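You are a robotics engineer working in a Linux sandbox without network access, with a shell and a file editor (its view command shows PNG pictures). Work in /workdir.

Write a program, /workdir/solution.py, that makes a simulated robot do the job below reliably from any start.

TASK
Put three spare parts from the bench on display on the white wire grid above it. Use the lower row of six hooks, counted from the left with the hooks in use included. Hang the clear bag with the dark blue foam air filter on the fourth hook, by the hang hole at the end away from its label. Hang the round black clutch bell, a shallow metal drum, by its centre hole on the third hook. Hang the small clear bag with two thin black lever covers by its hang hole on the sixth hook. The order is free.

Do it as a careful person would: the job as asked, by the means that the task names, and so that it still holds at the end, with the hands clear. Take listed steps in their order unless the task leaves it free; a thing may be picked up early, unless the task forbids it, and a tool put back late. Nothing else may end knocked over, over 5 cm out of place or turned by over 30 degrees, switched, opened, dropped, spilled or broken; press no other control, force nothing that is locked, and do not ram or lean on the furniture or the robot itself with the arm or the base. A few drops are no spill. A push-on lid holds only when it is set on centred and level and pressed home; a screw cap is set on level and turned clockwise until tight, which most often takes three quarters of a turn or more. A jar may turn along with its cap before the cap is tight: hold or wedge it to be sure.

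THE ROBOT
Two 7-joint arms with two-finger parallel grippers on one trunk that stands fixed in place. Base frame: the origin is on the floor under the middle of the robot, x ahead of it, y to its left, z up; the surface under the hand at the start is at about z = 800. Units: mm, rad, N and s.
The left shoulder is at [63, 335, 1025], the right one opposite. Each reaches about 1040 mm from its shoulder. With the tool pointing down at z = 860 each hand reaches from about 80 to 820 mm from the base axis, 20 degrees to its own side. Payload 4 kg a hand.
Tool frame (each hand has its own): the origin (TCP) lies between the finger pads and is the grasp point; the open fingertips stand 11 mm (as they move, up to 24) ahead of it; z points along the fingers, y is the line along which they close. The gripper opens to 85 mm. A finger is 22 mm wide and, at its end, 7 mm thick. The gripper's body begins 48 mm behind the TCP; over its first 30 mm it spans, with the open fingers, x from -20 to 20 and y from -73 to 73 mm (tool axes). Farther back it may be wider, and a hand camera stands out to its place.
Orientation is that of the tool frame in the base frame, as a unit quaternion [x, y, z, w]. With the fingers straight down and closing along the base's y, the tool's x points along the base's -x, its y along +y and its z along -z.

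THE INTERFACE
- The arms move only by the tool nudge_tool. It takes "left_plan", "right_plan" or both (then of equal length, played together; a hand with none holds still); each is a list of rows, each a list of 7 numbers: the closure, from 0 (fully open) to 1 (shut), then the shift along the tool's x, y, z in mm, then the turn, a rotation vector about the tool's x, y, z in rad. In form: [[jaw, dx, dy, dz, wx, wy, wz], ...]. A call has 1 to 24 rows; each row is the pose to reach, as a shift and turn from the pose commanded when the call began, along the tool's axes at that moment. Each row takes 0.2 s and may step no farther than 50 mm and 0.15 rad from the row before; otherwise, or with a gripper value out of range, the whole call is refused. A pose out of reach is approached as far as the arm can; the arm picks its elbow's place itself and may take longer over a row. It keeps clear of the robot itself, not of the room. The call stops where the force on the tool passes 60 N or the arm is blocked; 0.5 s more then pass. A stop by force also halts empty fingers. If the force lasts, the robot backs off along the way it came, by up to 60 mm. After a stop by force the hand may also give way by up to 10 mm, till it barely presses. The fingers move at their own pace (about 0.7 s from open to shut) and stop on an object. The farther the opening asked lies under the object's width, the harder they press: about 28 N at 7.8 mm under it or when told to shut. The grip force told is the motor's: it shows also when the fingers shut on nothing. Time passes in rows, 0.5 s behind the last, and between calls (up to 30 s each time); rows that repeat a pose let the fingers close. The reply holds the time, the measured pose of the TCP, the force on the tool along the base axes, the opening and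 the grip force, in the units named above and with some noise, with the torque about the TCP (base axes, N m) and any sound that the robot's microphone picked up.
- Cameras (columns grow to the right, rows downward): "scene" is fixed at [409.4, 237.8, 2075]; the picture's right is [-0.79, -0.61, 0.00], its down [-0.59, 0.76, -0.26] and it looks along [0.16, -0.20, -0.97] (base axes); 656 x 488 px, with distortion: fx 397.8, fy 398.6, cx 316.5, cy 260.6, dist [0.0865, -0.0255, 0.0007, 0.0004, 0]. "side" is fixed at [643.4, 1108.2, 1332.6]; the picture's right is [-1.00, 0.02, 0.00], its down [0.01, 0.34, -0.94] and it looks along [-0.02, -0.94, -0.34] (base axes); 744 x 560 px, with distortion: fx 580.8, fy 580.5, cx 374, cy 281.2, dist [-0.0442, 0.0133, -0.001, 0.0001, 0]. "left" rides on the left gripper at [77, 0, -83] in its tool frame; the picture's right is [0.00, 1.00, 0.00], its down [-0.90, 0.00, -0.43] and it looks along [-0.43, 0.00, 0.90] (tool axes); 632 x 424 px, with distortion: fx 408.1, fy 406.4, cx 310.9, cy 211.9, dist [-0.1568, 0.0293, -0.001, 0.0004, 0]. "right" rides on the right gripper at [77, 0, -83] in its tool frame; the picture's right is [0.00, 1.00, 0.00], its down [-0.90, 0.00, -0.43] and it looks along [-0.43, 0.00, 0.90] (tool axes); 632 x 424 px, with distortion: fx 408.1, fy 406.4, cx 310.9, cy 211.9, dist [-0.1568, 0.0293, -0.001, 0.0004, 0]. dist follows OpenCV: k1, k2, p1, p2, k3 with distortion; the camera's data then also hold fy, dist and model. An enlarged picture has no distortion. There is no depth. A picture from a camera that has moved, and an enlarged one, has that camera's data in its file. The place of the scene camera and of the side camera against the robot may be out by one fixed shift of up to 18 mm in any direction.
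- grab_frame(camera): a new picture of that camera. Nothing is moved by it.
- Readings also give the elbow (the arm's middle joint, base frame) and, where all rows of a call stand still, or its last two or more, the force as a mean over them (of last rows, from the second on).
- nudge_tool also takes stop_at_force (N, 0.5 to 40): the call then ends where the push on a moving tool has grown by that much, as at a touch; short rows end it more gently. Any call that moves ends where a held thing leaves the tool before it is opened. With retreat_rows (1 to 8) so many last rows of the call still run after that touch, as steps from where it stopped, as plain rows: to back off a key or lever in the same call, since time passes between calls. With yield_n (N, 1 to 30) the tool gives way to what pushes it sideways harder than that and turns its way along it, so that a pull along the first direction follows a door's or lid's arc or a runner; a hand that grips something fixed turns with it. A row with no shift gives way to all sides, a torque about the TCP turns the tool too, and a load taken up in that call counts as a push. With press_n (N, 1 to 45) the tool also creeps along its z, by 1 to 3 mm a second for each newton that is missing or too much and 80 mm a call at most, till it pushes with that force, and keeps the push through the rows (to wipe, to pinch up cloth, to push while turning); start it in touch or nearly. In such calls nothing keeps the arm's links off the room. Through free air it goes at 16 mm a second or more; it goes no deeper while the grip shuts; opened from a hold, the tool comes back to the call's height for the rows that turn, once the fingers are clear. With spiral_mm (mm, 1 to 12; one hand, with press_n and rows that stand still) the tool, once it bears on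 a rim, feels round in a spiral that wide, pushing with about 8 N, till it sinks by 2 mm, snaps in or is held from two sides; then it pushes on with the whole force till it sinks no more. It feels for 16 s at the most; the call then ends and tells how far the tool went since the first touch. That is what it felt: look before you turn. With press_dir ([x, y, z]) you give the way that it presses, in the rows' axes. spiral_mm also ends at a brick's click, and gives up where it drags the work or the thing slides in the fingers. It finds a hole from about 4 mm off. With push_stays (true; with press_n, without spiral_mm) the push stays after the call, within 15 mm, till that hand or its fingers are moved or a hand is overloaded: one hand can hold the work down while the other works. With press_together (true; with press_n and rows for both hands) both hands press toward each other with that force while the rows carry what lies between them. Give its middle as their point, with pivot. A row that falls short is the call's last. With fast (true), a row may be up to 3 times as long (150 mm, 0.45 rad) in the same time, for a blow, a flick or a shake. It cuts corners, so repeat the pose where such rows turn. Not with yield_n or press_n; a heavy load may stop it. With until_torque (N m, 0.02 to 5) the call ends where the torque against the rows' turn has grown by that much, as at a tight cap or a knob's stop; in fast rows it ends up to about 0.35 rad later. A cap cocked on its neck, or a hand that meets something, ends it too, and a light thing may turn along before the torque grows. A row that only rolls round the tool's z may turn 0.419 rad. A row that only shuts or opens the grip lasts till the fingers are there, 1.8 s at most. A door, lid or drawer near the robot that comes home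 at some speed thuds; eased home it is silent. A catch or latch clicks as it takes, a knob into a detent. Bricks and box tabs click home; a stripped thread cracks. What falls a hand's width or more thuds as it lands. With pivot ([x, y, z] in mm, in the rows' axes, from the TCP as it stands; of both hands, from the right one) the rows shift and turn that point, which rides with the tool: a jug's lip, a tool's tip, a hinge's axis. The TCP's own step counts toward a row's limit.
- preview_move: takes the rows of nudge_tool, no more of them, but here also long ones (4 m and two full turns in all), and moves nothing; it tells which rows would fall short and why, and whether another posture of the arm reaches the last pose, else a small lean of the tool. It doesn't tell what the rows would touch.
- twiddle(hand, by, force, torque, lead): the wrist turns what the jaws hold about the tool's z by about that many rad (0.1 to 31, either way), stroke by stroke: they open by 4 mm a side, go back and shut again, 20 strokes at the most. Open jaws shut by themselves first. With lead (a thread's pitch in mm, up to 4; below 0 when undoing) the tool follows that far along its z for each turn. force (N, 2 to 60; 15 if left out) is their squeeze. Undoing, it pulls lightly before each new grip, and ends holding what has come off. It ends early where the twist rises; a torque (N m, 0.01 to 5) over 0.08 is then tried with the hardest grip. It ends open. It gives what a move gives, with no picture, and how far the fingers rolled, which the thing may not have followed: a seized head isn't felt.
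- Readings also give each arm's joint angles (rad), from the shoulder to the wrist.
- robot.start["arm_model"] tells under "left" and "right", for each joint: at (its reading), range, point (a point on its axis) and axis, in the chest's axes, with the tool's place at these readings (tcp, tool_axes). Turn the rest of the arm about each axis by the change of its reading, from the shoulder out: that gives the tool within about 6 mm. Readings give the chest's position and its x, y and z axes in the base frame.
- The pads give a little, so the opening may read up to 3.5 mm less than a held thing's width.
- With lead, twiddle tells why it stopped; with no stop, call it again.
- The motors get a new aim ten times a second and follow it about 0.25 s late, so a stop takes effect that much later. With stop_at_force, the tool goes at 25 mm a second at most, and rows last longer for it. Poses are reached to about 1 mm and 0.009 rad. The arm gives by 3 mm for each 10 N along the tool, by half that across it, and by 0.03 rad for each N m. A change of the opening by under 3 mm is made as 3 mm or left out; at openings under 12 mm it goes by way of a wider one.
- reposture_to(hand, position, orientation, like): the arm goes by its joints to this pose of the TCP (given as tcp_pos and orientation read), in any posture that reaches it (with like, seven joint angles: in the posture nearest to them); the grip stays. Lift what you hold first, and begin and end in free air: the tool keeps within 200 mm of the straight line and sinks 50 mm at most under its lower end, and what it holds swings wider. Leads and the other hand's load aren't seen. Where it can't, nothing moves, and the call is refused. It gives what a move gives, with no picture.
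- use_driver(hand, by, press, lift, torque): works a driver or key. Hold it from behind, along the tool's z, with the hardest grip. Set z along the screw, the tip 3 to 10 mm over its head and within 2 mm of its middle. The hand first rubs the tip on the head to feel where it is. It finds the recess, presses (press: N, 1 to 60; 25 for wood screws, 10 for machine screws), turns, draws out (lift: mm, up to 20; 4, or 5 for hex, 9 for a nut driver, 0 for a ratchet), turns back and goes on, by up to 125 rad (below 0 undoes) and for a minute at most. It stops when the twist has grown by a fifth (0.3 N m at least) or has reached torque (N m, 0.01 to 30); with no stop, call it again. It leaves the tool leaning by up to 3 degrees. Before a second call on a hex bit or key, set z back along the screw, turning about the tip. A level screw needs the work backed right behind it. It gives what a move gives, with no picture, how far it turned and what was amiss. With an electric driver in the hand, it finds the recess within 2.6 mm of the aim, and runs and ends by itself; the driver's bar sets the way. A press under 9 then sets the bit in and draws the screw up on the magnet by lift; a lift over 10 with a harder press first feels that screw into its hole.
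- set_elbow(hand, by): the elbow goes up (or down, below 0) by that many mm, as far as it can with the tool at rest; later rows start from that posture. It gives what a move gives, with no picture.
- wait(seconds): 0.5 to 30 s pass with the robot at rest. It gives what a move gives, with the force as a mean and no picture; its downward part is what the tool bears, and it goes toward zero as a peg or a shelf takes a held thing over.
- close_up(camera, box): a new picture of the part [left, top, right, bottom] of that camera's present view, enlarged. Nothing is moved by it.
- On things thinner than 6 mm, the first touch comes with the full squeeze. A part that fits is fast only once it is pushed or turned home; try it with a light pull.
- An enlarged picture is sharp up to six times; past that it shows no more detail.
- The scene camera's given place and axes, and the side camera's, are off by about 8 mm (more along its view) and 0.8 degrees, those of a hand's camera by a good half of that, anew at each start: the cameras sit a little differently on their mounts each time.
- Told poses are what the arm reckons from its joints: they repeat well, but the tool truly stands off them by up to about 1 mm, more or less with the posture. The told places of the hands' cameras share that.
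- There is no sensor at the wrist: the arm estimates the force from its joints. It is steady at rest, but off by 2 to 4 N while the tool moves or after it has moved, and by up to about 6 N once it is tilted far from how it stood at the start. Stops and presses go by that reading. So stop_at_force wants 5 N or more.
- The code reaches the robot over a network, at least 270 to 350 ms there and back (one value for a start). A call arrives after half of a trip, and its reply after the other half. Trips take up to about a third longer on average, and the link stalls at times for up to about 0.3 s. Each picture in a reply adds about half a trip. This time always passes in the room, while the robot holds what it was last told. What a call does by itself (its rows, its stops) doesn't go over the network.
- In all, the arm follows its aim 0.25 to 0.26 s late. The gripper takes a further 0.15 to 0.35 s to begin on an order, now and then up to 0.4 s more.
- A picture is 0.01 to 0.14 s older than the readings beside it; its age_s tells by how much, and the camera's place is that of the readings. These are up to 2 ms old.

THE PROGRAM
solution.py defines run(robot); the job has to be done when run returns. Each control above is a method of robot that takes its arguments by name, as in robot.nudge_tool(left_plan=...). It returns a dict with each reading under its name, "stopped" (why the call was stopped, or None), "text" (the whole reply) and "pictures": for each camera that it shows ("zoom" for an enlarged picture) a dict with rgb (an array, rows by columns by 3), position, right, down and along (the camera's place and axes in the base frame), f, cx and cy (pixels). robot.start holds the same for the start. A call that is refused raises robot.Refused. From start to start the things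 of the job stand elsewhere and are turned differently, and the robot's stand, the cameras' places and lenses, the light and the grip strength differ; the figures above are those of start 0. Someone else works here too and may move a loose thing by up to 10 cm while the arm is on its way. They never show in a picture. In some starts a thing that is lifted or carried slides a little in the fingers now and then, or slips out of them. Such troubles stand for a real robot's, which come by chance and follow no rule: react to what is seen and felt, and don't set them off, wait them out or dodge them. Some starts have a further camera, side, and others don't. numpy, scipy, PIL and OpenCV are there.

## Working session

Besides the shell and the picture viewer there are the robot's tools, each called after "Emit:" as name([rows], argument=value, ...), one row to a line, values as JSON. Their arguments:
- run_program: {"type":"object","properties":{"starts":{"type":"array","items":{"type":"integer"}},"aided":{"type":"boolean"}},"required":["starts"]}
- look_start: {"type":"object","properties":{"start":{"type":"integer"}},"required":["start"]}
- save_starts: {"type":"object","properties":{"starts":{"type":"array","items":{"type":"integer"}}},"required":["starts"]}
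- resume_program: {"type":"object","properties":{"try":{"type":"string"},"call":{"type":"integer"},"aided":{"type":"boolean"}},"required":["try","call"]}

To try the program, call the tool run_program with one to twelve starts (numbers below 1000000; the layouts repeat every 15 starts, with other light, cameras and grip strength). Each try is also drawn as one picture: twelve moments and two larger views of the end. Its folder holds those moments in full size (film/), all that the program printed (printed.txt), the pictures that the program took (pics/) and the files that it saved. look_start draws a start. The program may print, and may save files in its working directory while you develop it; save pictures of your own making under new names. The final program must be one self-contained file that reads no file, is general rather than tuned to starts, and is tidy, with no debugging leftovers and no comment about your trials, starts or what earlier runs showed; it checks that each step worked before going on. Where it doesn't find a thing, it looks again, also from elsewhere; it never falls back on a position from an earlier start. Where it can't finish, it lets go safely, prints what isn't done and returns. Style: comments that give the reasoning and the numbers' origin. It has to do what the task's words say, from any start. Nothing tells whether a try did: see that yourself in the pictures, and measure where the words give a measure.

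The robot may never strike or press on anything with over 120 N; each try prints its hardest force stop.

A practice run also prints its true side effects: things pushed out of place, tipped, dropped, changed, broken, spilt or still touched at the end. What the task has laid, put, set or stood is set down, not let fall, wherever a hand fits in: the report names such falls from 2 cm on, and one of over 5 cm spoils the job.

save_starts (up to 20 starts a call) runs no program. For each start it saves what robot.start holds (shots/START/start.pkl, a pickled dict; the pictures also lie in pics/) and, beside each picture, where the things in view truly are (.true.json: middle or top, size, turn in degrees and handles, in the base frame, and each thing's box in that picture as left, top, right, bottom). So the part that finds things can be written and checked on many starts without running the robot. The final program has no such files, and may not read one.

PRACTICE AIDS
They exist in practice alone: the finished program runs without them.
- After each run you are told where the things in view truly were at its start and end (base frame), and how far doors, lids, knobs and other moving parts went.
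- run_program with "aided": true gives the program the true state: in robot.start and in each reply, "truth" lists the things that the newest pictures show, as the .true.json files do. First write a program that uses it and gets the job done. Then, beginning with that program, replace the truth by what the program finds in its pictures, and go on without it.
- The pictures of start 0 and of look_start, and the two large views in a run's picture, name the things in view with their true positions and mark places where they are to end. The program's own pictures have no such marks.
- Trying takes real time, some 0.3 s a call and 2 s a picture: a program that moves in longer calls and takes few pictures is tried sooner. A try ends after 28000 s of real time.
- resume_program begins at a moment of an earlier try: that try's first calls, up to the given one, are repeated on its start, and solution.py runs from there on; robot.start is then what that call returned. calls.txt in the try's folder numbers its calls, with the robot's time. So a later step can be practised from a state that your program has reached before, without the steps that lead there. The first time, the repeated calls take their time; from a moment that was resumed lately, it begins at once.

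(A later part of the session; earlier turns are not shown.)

Emit:
run_program(starts=[3,11,12,15,17,21,22,23,26,27], aided=true)

```text
start 3: the program ran to its end; ended at 447 s after 230 calls; force stops 0; side effects: none; picture: runs/014_start3/film.png
truly, at the start (base frame, mm): air filter pack middle [624.0, 269.0, 808.0], turned 93.0 degrees; fourth lower bench hook top [980.0, 25.0, 1130.0], turned -90.0 degrees; clutch bell middle [305.0, 363.0, 812.0], turned 163.0 degrees; third lower bench hook top [980.0, 175.0, 1130.0], turned -90.0 degrees; lever cover pack middle [383.0, 54.0, 808.0], turned -81.0 degrees; sixth lower bench hook top [980.0, -275.0, 1130.0], turned -90.0 degrees
truly, at the end (base frame, mm): air filter pack middle [965.0, 25.0, 1027.0], turned -90.0 degrees; fourth lower bench hook top [980.0, 25.0, 1130.0], turned -90.0 degrees; clutch bell middle [961.0, 175.0, 1123.0], turned 90.0 degrees; third lower bench hook top [980.0, 175.0, 1130.0], turned -90.0 degrees; lever cover pack middle [964.0, -275.0, 1065.0], turned -90.0 degrees; sixth lower bench hook top [980.0, -275.0, 1130.0], turned -90.0 degrees; bearing pack middle [578.0, 559.0, 806.0], turned -93.0 degrees; front brake pad pack middle [586.0, 406.0, 805.0], turned -87.0 degrees; indicator bulb middle [650.0, -526.0, 832.0], turned 180.0 degrees; indicator bulb middle [650.0, -561.0, 832.0], turned 180.0 degrees; blackened bulb middle [650.0, -596.0, 832.0], turned 180.0 degrees; bulb rack middle [650.0, -580.0, 812.0], turned 180.0 degrees; stock slip pad middle [554.0, 730.0, 804.0], turned -87.0 degrees; sundries drawer middle [443.0, -382.0, 679.0], slid to 0.0 (shut 0.0, open 330.0); brakes drawer middle [443.0, 581.0, 679.0], slid to 0.0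 (shut 0.0, open 330.0)
truly, parts that move: sundries drawer slides from 0 (shut) to 330 (open) mm: 0 at the start, 0 to 0 on the way, 0 at the end; brakes drawer slides from 0 (shut) to 330 (open) mm: 0 at the start, 0 to 0 on the way, 0 at the end; degreaser spray bottle trigger turns from 0 (shut) to 20 (open) degrees: -0 at the start, -0 to -0 on the way, -0 at the end; tester power switch turns from -12 (shut) to 12 (open) degrees: -12 at the start, -12 to -12 on the way, -12 at the end; plugs drawer slides from 0 (shut) to 330 (open) mm: 0 at the start, 0 to 0 on the way, 0 at the end; test button slides from 0 (shut) to 4 (open) mm: -0 at the start, -0 to -0 on the way, -0 at the end
the air filter hangs on hook 4
the clutch bell: it was not in the fingers
the clutch bell: it was not in the fingers
the clutch bell: it was not in the fingers
the clutch bell: it was not in the fingers
the clutch bell hangs on hook 3
the lever covers hangs on hook 6

start 11: the program ran to its end; ended at 345 s after 158 calls; force stops 0; side effects: none; picture: runs/014_start11/film.png
truly, at the start (base frame, mm): air filter pack middle [524.0, 310.0, 808.0], turned -90.0 degrees; fourth lower bench hook top [980.0, 75.0, 1130.0], turned -90.0 degrees; clutch bell middle [317.0, 320.0, 812.0], turned -47.0 degrees; third lower bench hook top [980.0, 225.0, 1130.0], turned -90.0 degrees; lever cover pack middle [353.0, 116.0, 808.0], turned -33.0 degrees; sixth lower bench hook top [980.0, -225.0, 1130.0], turned -90.0 degrees
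truly, at the end (base frame, mm): air filter pack middle [965.0, 75.0, 1027.0], turned -90.0 degrees; fourth lower bench hook top [980.0, 75.0, 1130.0], turned -90.0 degrees; clutch bell middle [962.0, 225.0, 1123.0], turned -90.0 degrees; third lower bench hook top [980.0, 225.0, 1130.0], turned -90.0 degrees; lever cover pack middle [964.0, -225.0, 1065.0], turned -90.0 degrees; sixth lower bench hook top [980.0, -225.0, 1130.0], turned -90.0 degrees; front brake pad pack middle [535.0, 456.0, 805.0], turned -87.0 degrees; bearing pack middle [527.0, 609.0, 806.0], turned -93.0 degrees; indicator bulb middle [650.0, -476.0, 832.0], turned 180.0 degrees; indicator bulb middle [650.0, -511.0, 832.0], turned 180.0 degrees; blackened bulb middle [650.0, -546.0, 832.0], turned 180.0 degrees; bulb rack middle [650.0, -530.0, 812.0], turned 180.0 degrees; stock slip pad middle [503.0, 780.0, 804.0], turned -87.0 degrees
truly, parts that move: degreaser spray bottle trigger turns from 0 (shut) to 20 (open) degrees: -0 at the start, -0 to -0 on the way, -0 at the end; tester power switch turns from -12 (shut) to 12 (open) degrees: -12 at the start, -12 to -12 on the way, -12 at the end; test button slides from 0 (shut) to 4 (open) mm: -0 at the start, -0 to -0 on the way, -0 at the end
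the air filter hangs on hook 4
the clutch bell hangs on hook 3
the lever covers hangs on hook 6

start 12: the program ran to its end; ended at 335 s after 155 calls; force stops 0; side effects: none; picture: runs/014_start12/film.png
truly, at the start (base frame, mm): air filter pack middle [531.0, 360.0, 808.0], turned -90.0 degrees; fourth lower bench hook top [980.0, 125.0, 1130.0], turned -90.0 degrees; clutch bell middle [379.0, 152.0, 812.0], turned -83.0 degrees; third lower bench hook top [980.0, 275.0, 1130.0], turned -90.0 degrees; lever cover pack middle [436.0, -46.0, 808.0], turned -15.0 degrees; sixth lower bench hook top [980.0, -175.0, 1130.0], turned -90.0 degrees; 743 drive belt pack middle [572.0, 211.0, 811.0], turned -83.0 degrees
truly, at the end (base frame, mm): air filter pack middle [966.0, 125.0, 1027.0], turned -90.0 degrees; fourth lower bench hook top [980.0, 125.0, 1130.0], turned -90.0 degrees; clutch bell middle [962.0, 274.0, 1123.0], turned -90.0 degrees; third lower bench hook top [980.0, 275.0, 1130.0], turned -90.0 degrees; lever cover pack middle [964.0, -175.0, 1065.0], turned -90.0 degrees; sixth lower bench hook top [980.0, -175.0, 1130.0], turned -90.0 degrees; front brake pad pack middle [542.0, 506.0, 805.0], turned -87.0 degrees; bearing pack middle [534.0, 659.0, 806.0], turned -93.0 degrees; blackened bulb middle [650.0, -496.0, 832.0], turned 180.0 degrees; indicator bulb middle [650.0, -461.0, 832.0], turned 180.0 degrees; indicator bulb middle [650.0, -426.0, 832.0], turned 180.0 degrees; bulb rack middle [650.0, -480.0, 812.0], turned 180.0 degrees; 743 drive belt pack middle [572.0, 211.0, 811.0], turned -83.0 degrees
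truly, parts that move: degreaser spray bottle trigger turns from 0 (shut) to 20 (open) degrees: -0 at the start, -0 to -0 on the way, -0 at the end; tester power switch turns from -12 (shut) to 12 (open) degrees: -12 at the start, -12 to -12 on the way, -12 at the end; test button slides from 0 (shut) to 4 (open) mm: -0 at the start, -0 to -0 on the way, -0 at the end; plugs drawer slides from 0 (shut) to 330 (open) mm: 0 at the start, 0 to 0 on the way, 0 at the end
the air filter hangs on hook 4
the clutch bell hangs on hook 3
the lever covers hangs on hook 6

start 15: the program ran to its end; ended at 369 s after 167 calls; force stops 0; side effects: none; picture: runs/014_start15/film.png
truly, at the start (base frame, mm): air filter pack middle [546.0, 310.0, 808.0], turned -90.0 degrees; fourth lower bench hook top [980.0, 75.0, 1130.0], turned -90.0 degrees; clutch bell middle [331.0, 458.0, 812.0], turned 50.0 degrees; third lower bench hook top [980.0, 225.0, 1130.0], turned -90.0 degrees; lever cover pack middle [322.0, -79.0, 808.0], turned -111.0 degrees; sixth lower bench hook top [980.0, -225.0, 1130.0], turned -90.0 degrees
truly, at the end (base frame, mm): air filter pack middle [965.0, 75.0, 1027.0], turned -90.0 degrees; fourth lower bench hook top [980.0, 75.0, 1130.0], turned -90.0 degrees; clutch bell middle [962.0, 224.0, 1123.0], turned 91.0 degrees; third lower bench hook top [980.0, 225.0, 1130.0], turned -90.0 degrees; lever cover pack middle [965.0, -225.0, 1065.0], turned -90.0 degrees; sixth lower bench hook top [980.0, -225.0, 1130.0], turned -90.0 degrees; front brake pad pack middle [557.0, 456.0, 805.0], turned -87.0 degrees; bearing pack middle [549.0, 609.0, 806.0], turned -93.0 degrees; indicator bulb middle [650.0, -476.0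, 832.0], turned 180.0 degrees; indicator bulb middle [650.0, -511.0, 832.0], turned 180.0 degrees; blackened bulb middle [650.0, -546.0, 832.0], turned 180.0 degrees; bulb rack middle [650.0, -530.0, 812.0], turned 180.0 degrees; stock slip pad middle [525.0, 780.0, 804.0], turned -87.0 degrees
truly, parts that move: degreaser spray bottle trigger turns from 0 (shut) to 20 (open) degrees: -0 at the start, -0 to -0 on the way, -0 at the end; tester power switch turns from -12 (shut) to 12 (open) degrees: -12 at the start, -12 to -12 on the way, -12 at the end; test button slides from 0 (shut) to 4 (open) mm: -0 at the start, -0 to -0 on the way, -0 at the end
the air filter hangs on hook 4
the clutch bell: it no longer lay under the hand
the clutch bell hangs on hook 3
the lever covers hangs on hook 6

start 17: the program ran to its end; ended at 331 s after 155 calls; force stops 0; side effects: none; picture: runs/014_start17/film.png
truly, at the start (base frame, mm): air filter pack middle [625.0, 360.0, 808.0], turned -90.0 degrees; fourth lower bench hook top [1030.0, 125.0, 1130.0], turned -90.0 degrees; clutch bell middle [401.0, 407.0, 812.0], turned -115.0 degrees; third lower bench hook top [1030.0, 275.0, 1130.0], turned -90.0 degrees; lever cover pack middle [371.0, 181.0, 808.0], turned -10.0 degrees; sixth lower bench hook top [1030.0, -175.0, 1130.0], turned -90.0 degrees
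truly, at the end (base frame, mm): air filter pack middle [1014.0, 125.0, 1027.0], turned -90.0 degrees; fourth lower bench hook top [1030.0, 125.0, 1130.0], turned -90.0 degrees; clutch bell middle [1011.0, 274.0, 1123.0], turned -90.0 degrees; third lower bench hook top [1030.0, 275.0, 1130.0], turned -90.0 degrees; lever cover pack middle [1014.0, -175.0, 1065.0], turned -90.0 degrees; sixth lower bench hook top [1030.0, -175.0, 1130.0], turned -90.0 degrees; front brake pad pack middle [636.0, 506.0, 805.0], turned -87.0 degrees; indicator bulb middle [700.0, -427.0, 832.0], turned 180.0 degrees; bearing pack middle [628.0, 659.0, 806.0], turned -93.0 degrees; bulb rack middle [700.0, -480.0, 812.0], turned 180.0 degrees
truly, parts that move: degreaser spray bottle trigger turns from 0 (shut) to 20 (open) degrees: -0 at the start, -0 to -0 on the way, -0 at the end; tester power switch turns from -12 (shut) to 12 (open) degrees: -12 at the start, -12 to -12 on the way, -12 at the end; test button slides from 0 (shut) to 4 (open) mm: -0 at the start, -0 to -0 on the way, -0 at the end; plugs drawer slides from 0 (shut) to 330 (open) mm: 0 at the start, 0 to 0 on the way, 0 at the end; brakes drawer slides from 0 (shut) to 330 (open) mm: 0 at the start, 0 to 0 on the way, 0 at the end
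the air filter hangs on hook 4
the clutch bell hangs on hook 3
the lever covers hangs on hook 6

start 21: the program ran to its end; ended at 344 s after 155 calls; force stops 0; side effects: none; picture: runs/014_start21/film.png
truly, at the start (base frame, mm): air filter pack middle [623.0, 260.0, 808.0], turned -90.0 degrees; fourth lower bench hook top [1030.0, 25.0, 1130.0], turned -90.0 degrees; clutch bell middle [486.0, 42.0, 812.0], turned -166.0 degrees; third lower bench hook top [1030.0, 175.0, 1130.0], turned -90.0 degrees; lever cover pack middle [421.0, -134.0, 808.0], turned 86.0 degrees; sixth lower bench hook top [1030.0, -275.0, 1130.0], turned -90.0 degrees
truly, at the end (base frame, mm): air filter pack middle [1015.0, 25.0, 1027.0], turned -90.0 degrees; fourth lower bench hook top [1030.0, 25.0, 1130.0], turned -90.0 degrees; clutch bell middle [1012.0, 175.0, 1123.0], turned -90.0 degrees; third lower bench hook top [1030.0, 175.0, 1130.0], turned -90.0 degrees; lever cover pack middle [1014.0, -275.0, 1065.0], turned -89.0 degrees; sixth lower bench hook top [1030.0, -275.0, 1130.0], turned -90.0 degrees; bearing pack middle [626.0, 559.0, 806.0], turned -93.0 degrees; front brake pad pack middle [634.0, 406.0, 805.0], turned -87.0 degrees; indicator bulb middle [700.0, -527.0, 832.0], turned 180.0 degrees; indicator bulb middle [700.0, -562.0, 832.0], turned 180.0 degrees; blackened bulb middle [700.0, -597.0, 832.0], turned 180.0 degrees; bulb rack middle [700.0, -580.0, 812.0], turned 180.0 degrees; stock slip pad middle [602.0, 730.0, 804.0], turned -87.0 degrees
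truly, parts that move: sundries drawer slides from 0 (shut) to 330 (open) mm: 0 at the start, 0 to 0 on the way, 0 at the end; degreaser spray bottle trigger turns from 0 (shut) to 20 (open) degrees: -0 at the start, -0 to -0 on the way, -0 at the end; tester power switch turns from -12 (shut) to 12 (open) degrees: -12 at the start, -12 to -12 on the way, -12 at the end; test button slides from 0 (shut) to 4 (open) mm: -0 at the start, -0 to -0 on the way, -0 at the end
the air filter hangs on hook 4
the clutch bell hangs on hook 3
the lever covers hangs on hook 6

start 22: the program ran to its end; ended at 330 s after 157 calls; force stops 0; side effects: none; picture: runs/014_start22/film.png
truly, at the start (base frame, mm): air filter pack middle [532.0, 310.0, 808.0], turned -90.0 degrees; fourth lower bench hook top [980.0, 75.0, 1130.0], turned -90.0 degrees; clutch bell middle [340.0, 463.0, 812.0], turned 45.0 degrees; third lower bench hook top [980.0, 225.0, 1130.0], turned -90.0 degrees; lever cover pack middle [350.0, -64.0, 808.0], turned -52.0 degrees; sixth lower bench hook top [980.0, -225.0, 1130.0], turned -90.0 degrees
truly, at the end (base frame, mm): air filter pack middle [966.0, 75.0, 1027.0], turned -90.0 degrees; fourth lower bench hook top [980.0, 75.0, 1130.0], turned -90.0 degrees; clutch bell middle [962.0, 225.0, 1123.0], turned 91.0 degrees; third lower bench hook top [980.0, 225.0, 1130.0], turned -90.0 degrees; lever cover pack middle [964.0, -225.0, 1065.0], turned -90.0 degrees; sixth lower bench hook top [980.0, -225.0, 1130.0], turned -90.0 degrees; front brake pad pack middle [543.0, 456.0, 805.0], turned -87.0 degrees; bearing pack middle [535.0, 609.0, 806.0], turned -93.0 degrees; indicator bulb middle [650.0, -476.0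, 832.0], turned 180.0 degrees; indicator bulb middle [650.0, -511.0, 832.0], turned 180.0 degrees; blackened bulb middle [650.0, -546.0, 832.0], turned 180.0 degrees; bulb rack middle [650.0, -530.0, 812.0], turned 180.0 degrees
truly, parts that move: degreaser spray bottle trigger turns from 0 (shut) to 20 (open) degrees: -0 at the start, -0 to -0 on the way, -0 at the end; tester power switch turns from -12 (shut) to 12 (open) degrees: -12 at the start, -12 to -12 on the way, -12 at the end; test button slides from 0 (shut) to 4 (open) mm: -0 at the start, -0 to -0 on the way, -0 at the end
the air filter hangs on hook 4
the clutch bell hangs on hook 3
the lever covers hangs on hook 6

start 23: the program ran to its end; ended at 358 s after 178 calls; force stops 0; side effects: none; picture: runs/014_start23/film.png
truly, at the start (base frame, mm): air filter pack middle [520.0, 360.0, 808.0], turned -90.0 degrees; fourth lower bench hook top [980.0, 125.0, 1130.0], turned -90.0 degrees; clutch bell middle [312.0, 379.0, 812.0], turned 71.0 degrees; third lower bench hook top [980.0, 275.0, 1130.0], turned -90.0 degrees; lever cover pack middle [430.0, 44.0, 808.0], turned 169.0 degrees; sixth lower bench hook top [980.0, -175.0, 1130.0], turned -90.0 degrees
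truly, at the end (base frame, mm): air filter pack middle [964.0, 125.0, 1027.0], turned -90.0 degrees; fourth lower bench hook top [980.0, 125.0, 1130.0], turned -90.0 degrees; clutch bell middle [961.0, 274.0, 1123.0], turned 90.0 degrees; third lower bench hook top [980.0, 275.0, 1130.0], turned -90.0 degrees; lever cover pack middle [965.0, -175.0, 1065.0], turned -90.0 degrees; sixth lower bench hook top [980.0, -175.0, 1130.0], turned -90.0 degrees; front brake pad pack middle [531.0, 506.0, 805.0], turned -87.0 degrees; bearing pack middle [523.0, 659.0, 806.0], turned -93.0 degrees; blackened bulb middle [650.0, -496.0, 832.0], turned 180.0 degrees; indicator bulb middle [650.0, -461.0, 832.0], turned 180.0 degrees; indicator bulb middle [650.0, -426.0, 832.0], turned 180.0 degrees; bulb rack middle [650.0, -480.0, 812.0], turned 180.0 degrees; 743 drive belt pack middle [561.0, 211.0, 811.0], turned -83.0 degrees
truly, parts that move: degreaser spray bottle trigger turns from 0 (shut) to 20 (open) degrees: -0 at the start, -0 to -0 on the way, -0 at the end; tester power switch turns from -12 (shut) to 12 (open) degrees: -12 at the start, -12 to -12 on the way, -12 at the end; test button slides from 0 (shut) to 4 (open) mm: -0 at the start, -0 to -0 on the way, -0 at the end; plugs drawer slides from 0 (shut) to 330 (open) mm: 0 at the start, 0 to 0 on the way, 0 at the end; brakes drawer slides from 0 (shut) to 330 (open) mm: 0 at the start, 0 to 0 on the way, 0 at the end
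the air filter hangs on hook 4
the clutch bell hangs on hook 3
the lever covers: it was not in the fingers
the lever covers hangs on hook 6

start 26: the program ran to its end; ended at 360 s after 167 calls; force stops 0; side effects: none; picture: runs/014_start26/film.png
truly, at the start (base frame, mm): air filter pack middle [524.0, 310.0, 808.0], turned -90.0 degrees; fourth lower bench hook top [980.0, 75.0, 1130.0], turned -90.0 degrees; clutch bell middle [317.0, 320.0, 812.0], turned -47.0 degrees; third lower bench hook top [980.0, 225.0, 1130.0], turned -90.0 degrees; lever cover pack middle [353.0, 116.0, 808.0], turned -33.0 degrees; sixth lower bench hook top [980.0, -225.0, 1130.0], turned -90.0 degrees; 743 drive belt pack middle [565.0, 161.0, 811.0], turned -83.0 degrees
truly, at the end (base frame, mm): air filter pack middle [964.0, 75.0, 1027.0], turned -90.0 degrees; fourth lower bench hook top [980.0, 75.0, 1130.0], turned -90.0 degrees; clutch bell middle [963.0, 225.0, 1123.0], turned -90.0 degrees; third lower bench hook top [980.0, 225.0, 1130.0], turned -90.0 degrees; lever cover pack middle [965.0, -225.0, 1065.0], turned -90.0 degrees; sixth lower bench hook top [980.0, -225.0, 1130.0], turned -90.0 degrees; front brake pad pack middle [535.0, 456.0, 805.0], turned -87.0 degrees; bearing pack middle [527.0, 609.0, 806.0], turned -93.0 degrees; indicator bulb middle [650.0, -476.0, 832.0], turned 180.0 degrees; indicator bulb middle [650.0, -511.0, 832.0], turned 180.0 degrees; blackened bulb middle [650.0, -546.0, 832.0], turned 180.0 degrees; bulb rack middle [650.0, -530.0, 812.0], turned 180.0 degrees; stock slip pad middle [503.0, 780.0, 804.0], turned -87.0 degrees
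truly, parts that move: degreaser spray bottle trigger turns from 0 (shut) to 20 (open) degrees: -0 at the start, -0 to -0 on the way, -0 at the end; tester power switch turns from -12 (shut) to 12 (open) degrees: -12 at the start, -12 to -12 on the way, -12 at the end; test button slides from 0 (shut) to 4 (open) mm: -0 at the start, -0 to -0 on the way, -0 at the end; plugs drawer slides from 0 (shut) to 330 (open) mm: 0 at the start, 0 to 0 on the way, 0 at the end; brakes drawer slides from 0 (shut) to 330 (open) mm: 0 at the start, 0 to 0 on the way, 0 at the end
the air filter: it no longer lay under the hand
the air filter hangs on hook 4
the clutch bell hangs on hook 3
the lever covers hangs on hook 6

start 27: the program ran to its end; ended at 387 s after 188 calls; force stops 0; side effects: none; picture: runs/014_start27/film.png
truly, at the start (base frame, mm): air filter pack middle [531.0, 360.0, 808.0], turned -90.0 degrees; fourth lower bench hook top [980.0, 125.0, 1130.0], turned -90.0 degrees; clutch bell middle [379.0, 152.0, 812.0], turned -83.0 degrees; third lower bench hook top [980.0, 275.0, 1130.0], turned -90.0 degrees; lever cover pack middle [436.0, -46.0, 808.0], turned -15.0 degrees; sixth lower bench hook top [980.0, -175.0, 1130.0], turned -90.0 degrees
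truly, at the end (base frame, mm): air filter pack middle [964.0, 125.0, 1027.0], turned -90.0 degrees; fourth lower bench hook top [980.0, 125.0, 1130.0], turned -90.0 degrees; clutch bell middle [962.0, 274.0, 1123.0], turned -90.0 degrees; third lower bench hook top [980.0, 275.0, 1130.0], turned -90.0 degrees; lever cover pack middle [964.0, -175.0, 1065.0], turned -90.0 degrees; sixth lower bench hook top [980.0, -175.0, 1130.0], turned -90.0 degrees; front brake pad pack middle [542.0, 506.0, 805.0], turned -87.0 degrees; bearing pack middle [534.0, 659.0, 806.0], turned -93.0 degrees; blackened bulb middle [650.0, -496.0, 832.0], turned 180.0 degrees; indicator bulb middle [650.0, -461.0, 832.0], turned 180.0 degrees; indicator bulb middle [650.0, -426.0, 832.0], turned 180.0 degrees; bulb rack middle [650.0, -480.0, 812.0], turned 180.0 degrees; 743 drive belt pack middle [572.0, 211.0, 811.0], turned -83.0 degrees
truly, parts that move: degreaser spray bottle trigger turns from 0 (shut) to 20 (open) degrees: -0 at the start, -0 to -0 on the way, -0 at the end; tester power switch turns from -12 (shut) to 12 (open) degrees: -12 at the start, -12 to -12 on the way, -12 at the end; test button slides from 0 (shut) to 4 (open) mm: -0 at the start, -0 to -0 on the way, -0 at the end
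the air filter: it was not in the fingers
the air filter: it was not in the fingers
the air filter hangs on hook 4
the clutch bell hangs on hook 3
the lever covers hangs on hook 6
```

```bash
cd /workdir && ls && ls src dev && wc -l src/*.py && python3 dev/stats.py '014_*' 2>&1 | tail -40
```

```text
dev
pics
runs
shots
solution.py
src
start0
dev:
ba.py
cal006.pkl
dbg.py
evalshare.py
evalspot.py
exp1.py
exp2.py
fing.py
hookshape.py
lg.sh
lib0.py
lib1.py
mk.sh
shape.py
shares.py
stats.py
sub.py
use.py
vis.py

src:
10_head.py
20_view.py
30_shapes.py
40_hooks.py
45_parts.py
50_arm.py
60_job.py
   73 src/10_head.py
  152 src/20_view.py
  175 src/30_shapes.py
   85 src/40_hooks.py
  167 src/45_parts.py
  129 src/50_arm.py
  298 src/60_job.py
 1079 total
start3 F h0.9 s0.85 q0.55 F6 [-27.5 14. ] 1.3/11  | B h0.95 s0.61 q0.2 F6 [ 4.2 16.4] 1.4/22 DROP[301. 364. 895.] DROP[450. 302. 986.] DROP[412. 321. 894.] DROP[414. 319. 904.] | C h0.9 s0.62 q0.54 F5 [-1.7 27. ] 0.2/11 
start11 F h0.86 s0.87 q0.59 F5 [-35.5 17.4] 0.7/12  | B h0.86 s0.53 q0.3 F7 [-1.5 24.5] 2.6/19  | C h0.89 s0.85 q0.83 F7 [-0.2 23.7][-7.6 24.8] 0.4/12 
start12 F h0.93 s0.81 q0.04 F9 [-33.6 14.5][-38.8 15.5] 0.2/13  | B h0.97 s0.68 q0.3 F9 [ 4.3 16.3] 2.0/21  | C h0.83 s0.85 q0.18 F5 [-4.1 24. ] 2.0/11 
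start15 F h0.92 s0.79 q0.56 F4 [-28.  13.7] 1.0/12  | B h0.93 s0.64 q0.33 F4 [ 4. 15.3] 1.8/21 moved | C h0.93 s0.81 q0.59 F5 [ 0.2 23.5] 0.5/11 
start17 F h0.87 s0.77 q0.35 F3 [-28.  13.8] 0.7/11  | B h0.89 s0.72 q0.14 F5 [ 4.4 16.8] 1.0/21  | C h0.81 s0.82 q0.07 F6 [-0.3 23.5] 1.3/11 
start21 F h0.9 s0.72 q0.62 F4 [-28.5 13.6] 0.8/11  | B h0.93 s0.66 q0.61 F6 [ 3.2 15.2] 1.9/21  | C h0.83 s0.92 q0.62 F6 [-0.2 23.9] 1.8/12 
start22 F h0.76 s0.81 q0.57 F4 [-30.5 14.4] 0.9/12  | B h0.65 s0.82 q0.2 F5 [-2.3 17.4][-7.2 19.3] 1.0/22  | C h0.87 s0.78 q0.24 F4 [-1.9 26. ] 1.4/11 
start23 F h0.81 s0.8 q0.01 F6 [-28.2 13.9][-31.8 15.2] 3.1/14  | B h0.88 s0.75 q0.01 F4 [ 3.4 16.4][-0.8 18. ] 3.1/20  | C h0.9 s0.85 q0.81 F4 [-5. 27.9] 0.9/12 DROP[479. -61. 891.]
start26 F h0.74 s0.69 q0.54 F5 [-27.5 13.8] 0.7/12 moved | B h0.93 s0.89 q0.41 F7 [ 4.3 15.5] 1.6/21  | C h0.92 s0.83 q0.84 F5 [-0.3 23.8] 0.4/12 
start27 F h0.81 s0.81 q0.26 F4 [-35.7 14.9] 0.8/12 DROP[559. 360. 895.] DROP[570. 358. 896.] | B h0.77 s0.67 q0.3 F5 [ 4.5 15.4] 0.6/21  | C h0.72 s0.83 q0.19 F3 [-4.3 25.9] 1.3/12 
```

```bash
cd /workdir && cat src/10_head.py src/20_view.py src/30_shapes.py
```

```text
"""Hang three spare parts from the bench on the lower hooks of the wire grid.

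Everything is seen with the hand cameras. Each is first calibrated against its
own fingers. Parts and hooks are then found by fitting their known shapes to
the pictures, and a hole is led along the measured wire of its hook.

Units are mm and rad. A pose is a 4x4 matrix.
"""
import math

import cv2
import numpy as np
from scipy.ndimage import gaussian_filter1d, map_coordinates, maximum_filter
from scipy.optimize import least_squares
from scipy.spatial.transform import Rotation

DEG = math.pi / 180
X, Y, Z = np.eye(3)
inv = np.linalg.inv


class Trouble(Exception):
    """A step did not work out."""


# ------------------------------------------------------------------ geometry

def pose(position=(0, 0, 0), axes=np.eye(3)):
    matrix = np.eye(4)
    matrix[:3, :3], matrix[:3, 3] = axes, position
    return matrix


def turn(rotvec):
    return Rotation.from_rotvec(rotvec).as_matrix()


def rotvec_of(matrix):
    return Rotation.from_matrix(matrix[:3, :3]).as_rotvec()


def twist(six):
    """The pose for a shift and a rotation vector."""
    return pose(six[:3], turn(six[3:]))


def place(matrix, points):
    return np.asarray(points, float) @ matrix[:3, :3].T + matrix[:3, 3]


def unit(vectors):
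    vectors = np.asarray(vectors, float)
    return vectors / np.linalg.norm(vectors, axis=-1, keepdims=True)


def wrap(angle):
    return (angle + math.pi) % (2 * math.pi) - math.pi


def attitude(heading, pitch=0.0):
    """Tool axes: fingers down and the camera toward `heading`, then raised toward it by `pitch`."""
    return turn(Z * heading) @ turn(-Y * pitch) @ np.diag([1.0, -1.0, -1.0])


def heading_of(matrix):
    return math.atan2(matrix[1, 0], matrix[0, 0])


def gap(a, b):
    """Distance and angle between two poses."""
    return np.linalg.norm(a[:3, 3] - b[:3, 3]), np.linalg.norm(rotvec_of(inv(a) @ b))


# ------------------------------------------------------------------ pictures

def told_pose(picture):
    axes = np.column_stack([picture[key] for key in ("right", "down", "along")])
    return pose(picture["position"], Rotation.from_matrix(axes).as_matrix())


class View:
    """A picture with its lens, the pose of its camera and that of the fingers in it."""

    def __init__(self, picture, camera, tool=np.eye(4), opening=85.0):
        self.picture, self.camera, self.tool, self.opening = picture, camera, tool, opening
        self.rgb = np.asarray(picture["rgb"], np.float32)
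        self.grey = self.rgb.mean(axis=2)
        # Red and green alone set the blue foam off best, and serve for the rest as well.
        self.warm = self.rgb[..., :2].mean(axis=2)
        self.focal = np.array([picture["f"], picture.get("fy", picture["f"])])
        self.middle = np.array([picture["cx"], picture["cy"]])
        self.dist = np.array(picture.get("dist", np.zeros(5)), float)
        self.size = np.array(self.grey.shape[::-1])

    @property
    def eye(self):
        return self.camera[:3, 3]

    def scale_at(self, point):
        """Pixels to the mm."""
        return self.focal[0] / np.linalg.norm(point - self.eye)

    def project(self, points):
        local = (np.asarray(points, float) - self.eye) @ self.camera[:3, :3]
        depth = np.maximum(local[..., 2], 1e-3)
        # The lens formula folds back far outside the picture, hence the clip.
        x, y = (np.clip(local[..., k] / depth, -1.5, 1.5) for k in (0, 1))
        k1, k2, p1, p2, k3 = self.dist
        r2 = x * x + y * y
        gain = 1 + r2 * (k1 + r2 * (k2 + r2 * k3))
        bent = (x * gain + 2 * p1 * x * y + p2 * (r2 + 2 * x * x),
                y * gain + 2 * p2 * x * y + p1 * (r2 + 2 * y * y))
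        return np.stack(bent, axis=-1) * self.focal + self.middle

    def inside(self, pixels, margin=3):
        return ((pixels >= margin) & (pixels <= self.size - 1 - margin)).all(axis=-1)

    def flatten(self, image, plane, xs, ys):
        """An image of this view laid onto a plane's x (rows) and y (columns), and where it is covered."""
        grid = np.stack(np.meshgrid(xs, ys, [0.0], indexing="ij"), axis=-1)[:, :, 0]
        pixels = self.project(place(plane, grid)).astype(np.float32)
        flat = cv2.remap(image, pixels, None, cv2.INTER_LINEAR, borderMode=cv2.BORDER_REPLICATE)
        return flat, self.inside(pixels)


def sample(image, pixels):
    return map_coordinates(image, [pixels[..., 1], pixels[..., 0]], order=1, mode="nearest")


class Outline:
    """Points on the lines of a shape, each with the line's direction and its brighter side."""

    def __init__(self, points, along, bright):
        self.points, self.along, self.bright = (np.asarray(a, float) for a in (points, along, bright))

    @classmethod
    def line(cls, start, end, bright, count):
        return cls(np.linspace(start, end, count), [unit(np.subtract(end, start))] * count,
                   [bright] * count)

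    @classmethod
    def join(cls, parts):
        return cls(*(np.vstack([getattr(part, key) for part in parts])
                     for key in ("points", "along", "bright")))

    def only(self, keep):
        return Outline(self.points[keep], self.along[keep], self.bright[keep])

    def mirrored(self):
        flip = np.array([1, -1, 1])
        return Outline.join([self, Outline(self.points * flip, self.along * flip, self.bright * flip)])

    def seen(self, view, where):
        """Pixels, with the directions along the line and across it, for the shape at `where`."""
        pixels = view.project(place(where, self.points))
        along = unit(view.project(place(where, self.points + 0.1 * self.along)) - pixels + 1e-12)
        across = along[:, ::-1] * [1, -1]
        side = view.project(place(where, self.points + 0.1 * self.bright)) - pixels
        return pixels, along, across * np.where((side * across).sum(axis=1) < 0, -1, 1)[:, None]


def profiles(image, pixels, along, across, offsets, spread=1.5):
    """Brightness across a line at each of its points, averaged a little along it."""
    spots = (pixels[:, None, None] + offsets[None, :, None, None] * across[:, None, None]
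             + np.linspace(-spread, spread, 4)[None, None, :, None] * along[:, None, None])
    return sample(image, spots).mean(axis=2)


def peaks(response, offsets):
    """Place of each row's greatest value, between the samples."""
    rows = np.arange(len(response))
    best = response[:, 1:-1].argmax(axis=1) + 1
    before, top, after = (response[rows, best + k] for k in (-1, 0, 1))
    shift = np.clip(0.5 * (before - after) / np.minimum(before - 2 * top + after, -1e-9), -1, 1)
    return offsets[best] + shift * (offsets[1] - offsets[0])


def find_steps(image, pixels, along, across, reach, either_way=False):
    """Offset of the sharpest step from dark to bright within `reach` pixels."""
    offsets = np.arange(-reach - 3, reach + 3.01, 0.25)
    slope = gaussian_filter1d(profiles(image, pixels, along, across, offsets), 3.5, axis=1, order=1)
    if either_way:
        slope = np.maximum(slope, -0.6 * slope)
    return peaks(slope[:, 12:-12], offsets[12:-12])


# One open finger in the tool frame, measured in close pictures: the end and the far edge
# of its pad, its tip, the three borders of its light grey side and the back of its body.
FINGERS = Outline.join([
    Outline.line((-6, 42.5, 11), (6, 42.5, 11), -Y, 12),
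    Outline.line((-10.75, 42.45, -22), (-10.75, 42.5, 4), -Y, 20),
    Outline.line((9.5, 43.5, 9.76), (9.5, 48.5, 9.76), X, 6),
    Outline.line((11, 49.1, -24), (11, 49.1, -2), -Y, 16),
    Outline.line((11, 44.0, -24), (11, 44.0, 6), Y, 16),
    Outline.line((11, 45, -26.35), (11, 48.5, -26.35), Z, 5),
    Outline.line((7.5, 55.5, -23), (7.5, 55.5, -15), Y, 8),
]).mirrored()


def calibrate(picture, told_mount):
    """The camera's true pose on the tool, from the open fingers; also the share of their edges met."""
    view = View(picture, told_mount)
    pixels, _, across = FINGERS.seen(view, np.eye(4))
    shade = cv2.GaussianBlur(np.log(view.grey + 15), (0, 0), 1.2)
    # The camera sits within some 12 mm sideways and 24 mm along its view of the told place.
    shifts = np.stack(np.meshgrid(*[np.arange(-12, 12.1, 0.75)] * 2, np.arange(-24, 25, 2.0)), -1)
    shifts = shifts.reshape(-1, 3)
    spots = view.project(FINGERS.points[::2] - (shifts @ told_mount[:3, :3].T)[:, None])
    contrast = sample(shade, spots + 2.5 * across[::2]) - sample(shade, spots - 2.5 * across[::2])
    offset = np.r_[shifts[np.clip(contrast, -0.5, 0.5).mean(axis=1).argmax()], 0, 0, 0]
    for reach in (5, 3, 2):
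        view.camera = told_mount @ twist(offset)
        pixels, along, across = FINGERS.seen(view, np.eye(4))
        found = pixels + across * find_steps(view.grey, pixels, along, across, reach)[:, None]

        def misfit(six):
            view.camera = told_mount @ twist(six)
            error = ((view.project(FINGERS.points) - found) * across).sum(axis=1)
            return np.r_[error / 0.25, six / [8, 8, 12, 0.01, 0.01, 0.01]]

        fit = least_squares(misfit, offset, loss="cauchy", x_scale=[1, 1, 1, 0.01, 0.01, 0.01])
        offset = fit.x
    return told_mount @ twist(offset), np.mean(np.abs(fit.fun[:-6]) < 2.5)


# ------------------------------------------------------------------ fitting the parts

def silhouette(corners, eye, spacing=2.0):
    """The outline of a convex solid as it is seen from `eye`."""
    centre = corners.mean(axis=0)
    ahead = unit(centre - eye)
    right = unit(np.cross(ahead, np.eye(3)[np.abs(ahead).argmin()]))
    local = (corners - eye) @ np.column_stack([right, np.cross(ahead, right), ahead])
    flat = (1000 * local[:, :2] / local[:, 2:]).astype(np.float32)
    ring = corners[cv2.convexHull(flat, returnPoints=False).ravel()]
    sides = np.roll(ring, -1, axis=0) - ring
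    lengths = np.linalg.norm(sides, axis=1)
    ends = np.cumsum(lengths)
    marks = np.arange(spacing / 2, ends[-1], spacing)
    k = np.searchsorted(ends, marks)
    along = sides[k] / lengths[k, None]
    points = ring[k] + along * (marks - ends[k] + lengths[k])[:, None]
    outward = unit(np.cross(along, points - eye))
    return Outline(points, along, outward * np.sign(((points - centre) * outward).sum(axis=1))[:, None])


def joint_outline(solids, eye, spacing=2.0):
    """The outline of several convex solids, without the lines where they overlap."""
    outlines, kept = [silhouette(solid, eye, spacing) for solid in solids], []
    for outline in outlines:
        hidden = np.zeros(len(outline.points), bool)
        for other in outlines:
            if other is not outline:
                beyond = ((outline.points[:, None] - other.points) * other.bright).sum(axis=2)
                hidden |= (beyond < -0.03).all(axis=1)
        kept.append(outline.only(~hidden))
    return Outline.join(kept)


def circle(count):
    angles = np.linspace(0, 2 * math.pi, count, endpoint=False)
    return np.cos(angles), np.sin(angles)


def ball(centre, radius, count=600):
    """Points spread evenly over a sphere, along a golden-angle spiral."""
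    k = np.arange(count) + 0.5
    z = 1 - 2 * k / count
    around = np.sqrt(1 - z * z)
    return centre + radius * np.column_stack([around * np.cos(2.399963 * k), around * np.sin(2.399963 * k), z])


def rounded_box(middle, half_sizes, radius):
    corner = ball(0, radius)
    return middle + corner + np.sign(corner) * (np.array(half_sizes) - radius)


def rod(y, sections):
    """A solid of revolution along x, from (x, radius) pairs."""
    cos, sin = circle(48)
    return np.vstack([np.column_stack([np.full(48, x), y + r * cos, r * sin]) for x, r in sections])


def behind_fingers(view, points):
    """Which points the fingers may hide: each is taken as a box a little larger than it is."""
    to_tool = inv(view.tool)
    eye, points = place(to_tool, view.eye), place(to_tool, points)
    # The fingers lie within 150 mm of the camera.
    rays = unit(points - eye) * np.minimum(np.linalg.norm(points - eye, axis=1), 150)[:, None]
    path = eye + np.linspace(0.3, 0.99, 60)[:, None, None] * rays
    out = np.abs(path[..., 1]) - view.opening / 2
    tip = fingertip(view.opening)
    pad = (np.abs(path[..., 0]) < 12.5) & (out > -1.0) & (out < 15) & (path[..., 2] < tip + 1)
    link = (np.abs(path[..., 0]) < 21) & (out > -1.0) & (path[..., 2] < tip - 33)
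    return (pad | link).any(axis=0)


def fingertip(opening):
    """How far the tips stand ahead of the TCP: they swing forward from 11 to 24 mm as they shut."""
    return 24 - 13 * (opening / 85) ** 2.5


class Shape:
    """Something of known form that is darker than what lies round it."""

    solids = []
    tolerance = 0.8         # how far its true outline may lie from the model's
    either_way = False      # whether its borders may be the brighter side, too

    def outline(self, eye):
        return joint_outline(self.solids, eye)

    def shade(self, view, blur):
        """The image for searching. The logarithm evens out shadows and exposure."""
        return cv2.GaussianBlur(np.log(view.warm + 25), (0, 0), blur)

    def sharp(self, view):
        """The image for fitting. Plain brightness leaves a blurred edge in its place."""
        return view.warm

    def visible(self, view, where):
        outline = self.outline(place(inv(where), view.eye))
        points = place(where, outline.points)
        return outline.only(view.inside(view.project(points), 6) & ~behind_fingers(view, points))

    def best_shift(self, views, where, shifts, depth):
        """Of the given twists of `where`, the one with most contrast `depth` mm either side of the outline."""
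        # Among equals the smallest twist wins.
        score, turns = -1e-4 * np.linalg.norm(shifts * [1, 1, 1, 50, 50, 50], axis=1), turn(shifts[:, 3:])
        for view in views:
            outline = self.visible(view, where)
            outline = outline.only(slice(None, None, 1 + len(outline.points) // 70))
            shade = self.shade(view, max(0.4 * depth * view.scale_at(where[:3, 3]), 0.7))
            outer, inner = (
                sample(shade, view.project(place(where, np.einsum(
                    "kij,nj->kni", turns, outline.points + side * outline.bright) + shifts[:, None, :3])))
                for side in (depth, -depth))
            score += capped(outer - inner).sum(axis=1) / max(len(outline.points), 1)
        return where @ twist(shifts[score.argmax()])

    def fit(self, views, guess, spread, reaches=(8, 5, 3, 2)):
        """Pull the outline onto the edges in the views, looking `reaches` pixels far in turn.

        `spread` tells how far each of the six degrees of freedom may be from the guess.
        Returns the pose and how well it matches.
        """
        spread, offset = np.asarray(spread, float), np.zeros(6)
        for reach in reaches:
            where, matches = guess @ twist(offset), []
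            for view in views:
                outline = self.visible(view, where)
                if len(outline.points) < 20:
                    return guess, 0.0
                pixels, along, across = outline.seen(view, where)
                steps = find_steps(self.sharp(view), pixels, along, across, reach, self.either_way)
                matches.append((view, outline.points, pixels + across * steps[:, None], across))

            def misfit(six):
                moved = guess @ twist(six)
                return np.concatenate([((view.project(place(moved, points)) - found) * across).sum(axis=1)
                                       for view, points, found, across in matches])

            def cost(six):
                # Cauchy's loss for the edges, since creases and glints in the film give false ones.
                error = misfit(six) / (0.25 * reach)
                return np.r_[np.sign(error) * np.sqrt(np.log1p(error ** 2)), six / spread]

            offset = least_squares(cost, offset, x_scale=[1, 1, 1, 0.01, 0.01, 0.01], max_nfev=25).x
        where = guess @ twist(offset)
        return where, np.mean([self.match(view, where) for view in views])

    def match(self, view, where):
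        """The share of the outline that lies on an edge with the darker side inward.

        Ends count as much as sides, since the long sides still fit where a bag has moved lengthwise.
        """
        outline = self.visible(view, where)
        if len(outline.points) < 20:
            return 0.0
        pixels, along, across = outline.seen(view, where)
        near = max(1.2, self.tolerance * view.scale_at(where[:3, 3]))
        steps = find_steps(self.sharp(view), pixels, along, across, round(3 * near), self.either_way)
        shade, aside = self.shade(view, 0.6 * near), 2 * near * across
        met = (np.abs(steps) < near) & (sample(shade, pixels + aside) - sample(shade, pixels - aside) > 0.1)
        sides = np.rint(np.arctan2(outline.bright[:, 1], outline.bright[:, 0]) / (90 * DEG)) % 4
        return np.mean([met[sides == k].mean() for k in range(4) if (sides == k).sum() >= 5])


def capped(contrast):
    """With a cap, a whole faint outline counts for more than half of a strong one."""
    return np.clip(contrast, -0.3, 0.4)


def twists(**ranges):
    """All combinations of x, y, z, rx, ry and rz, each given as (lowest, highest, step)."""
    limits = [ranges.get(name, (0, 0, 1)) for name in ("x", "y", "z", "rx", "ry", "rz")]
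    axes = [np.arange(low, high + step / 2, step) for low, high, step in limits]
    return np.stack(np.meshgrid(*axes, indexing="ij"), axis=-1).reshape(-1, 6).astype(float)
```

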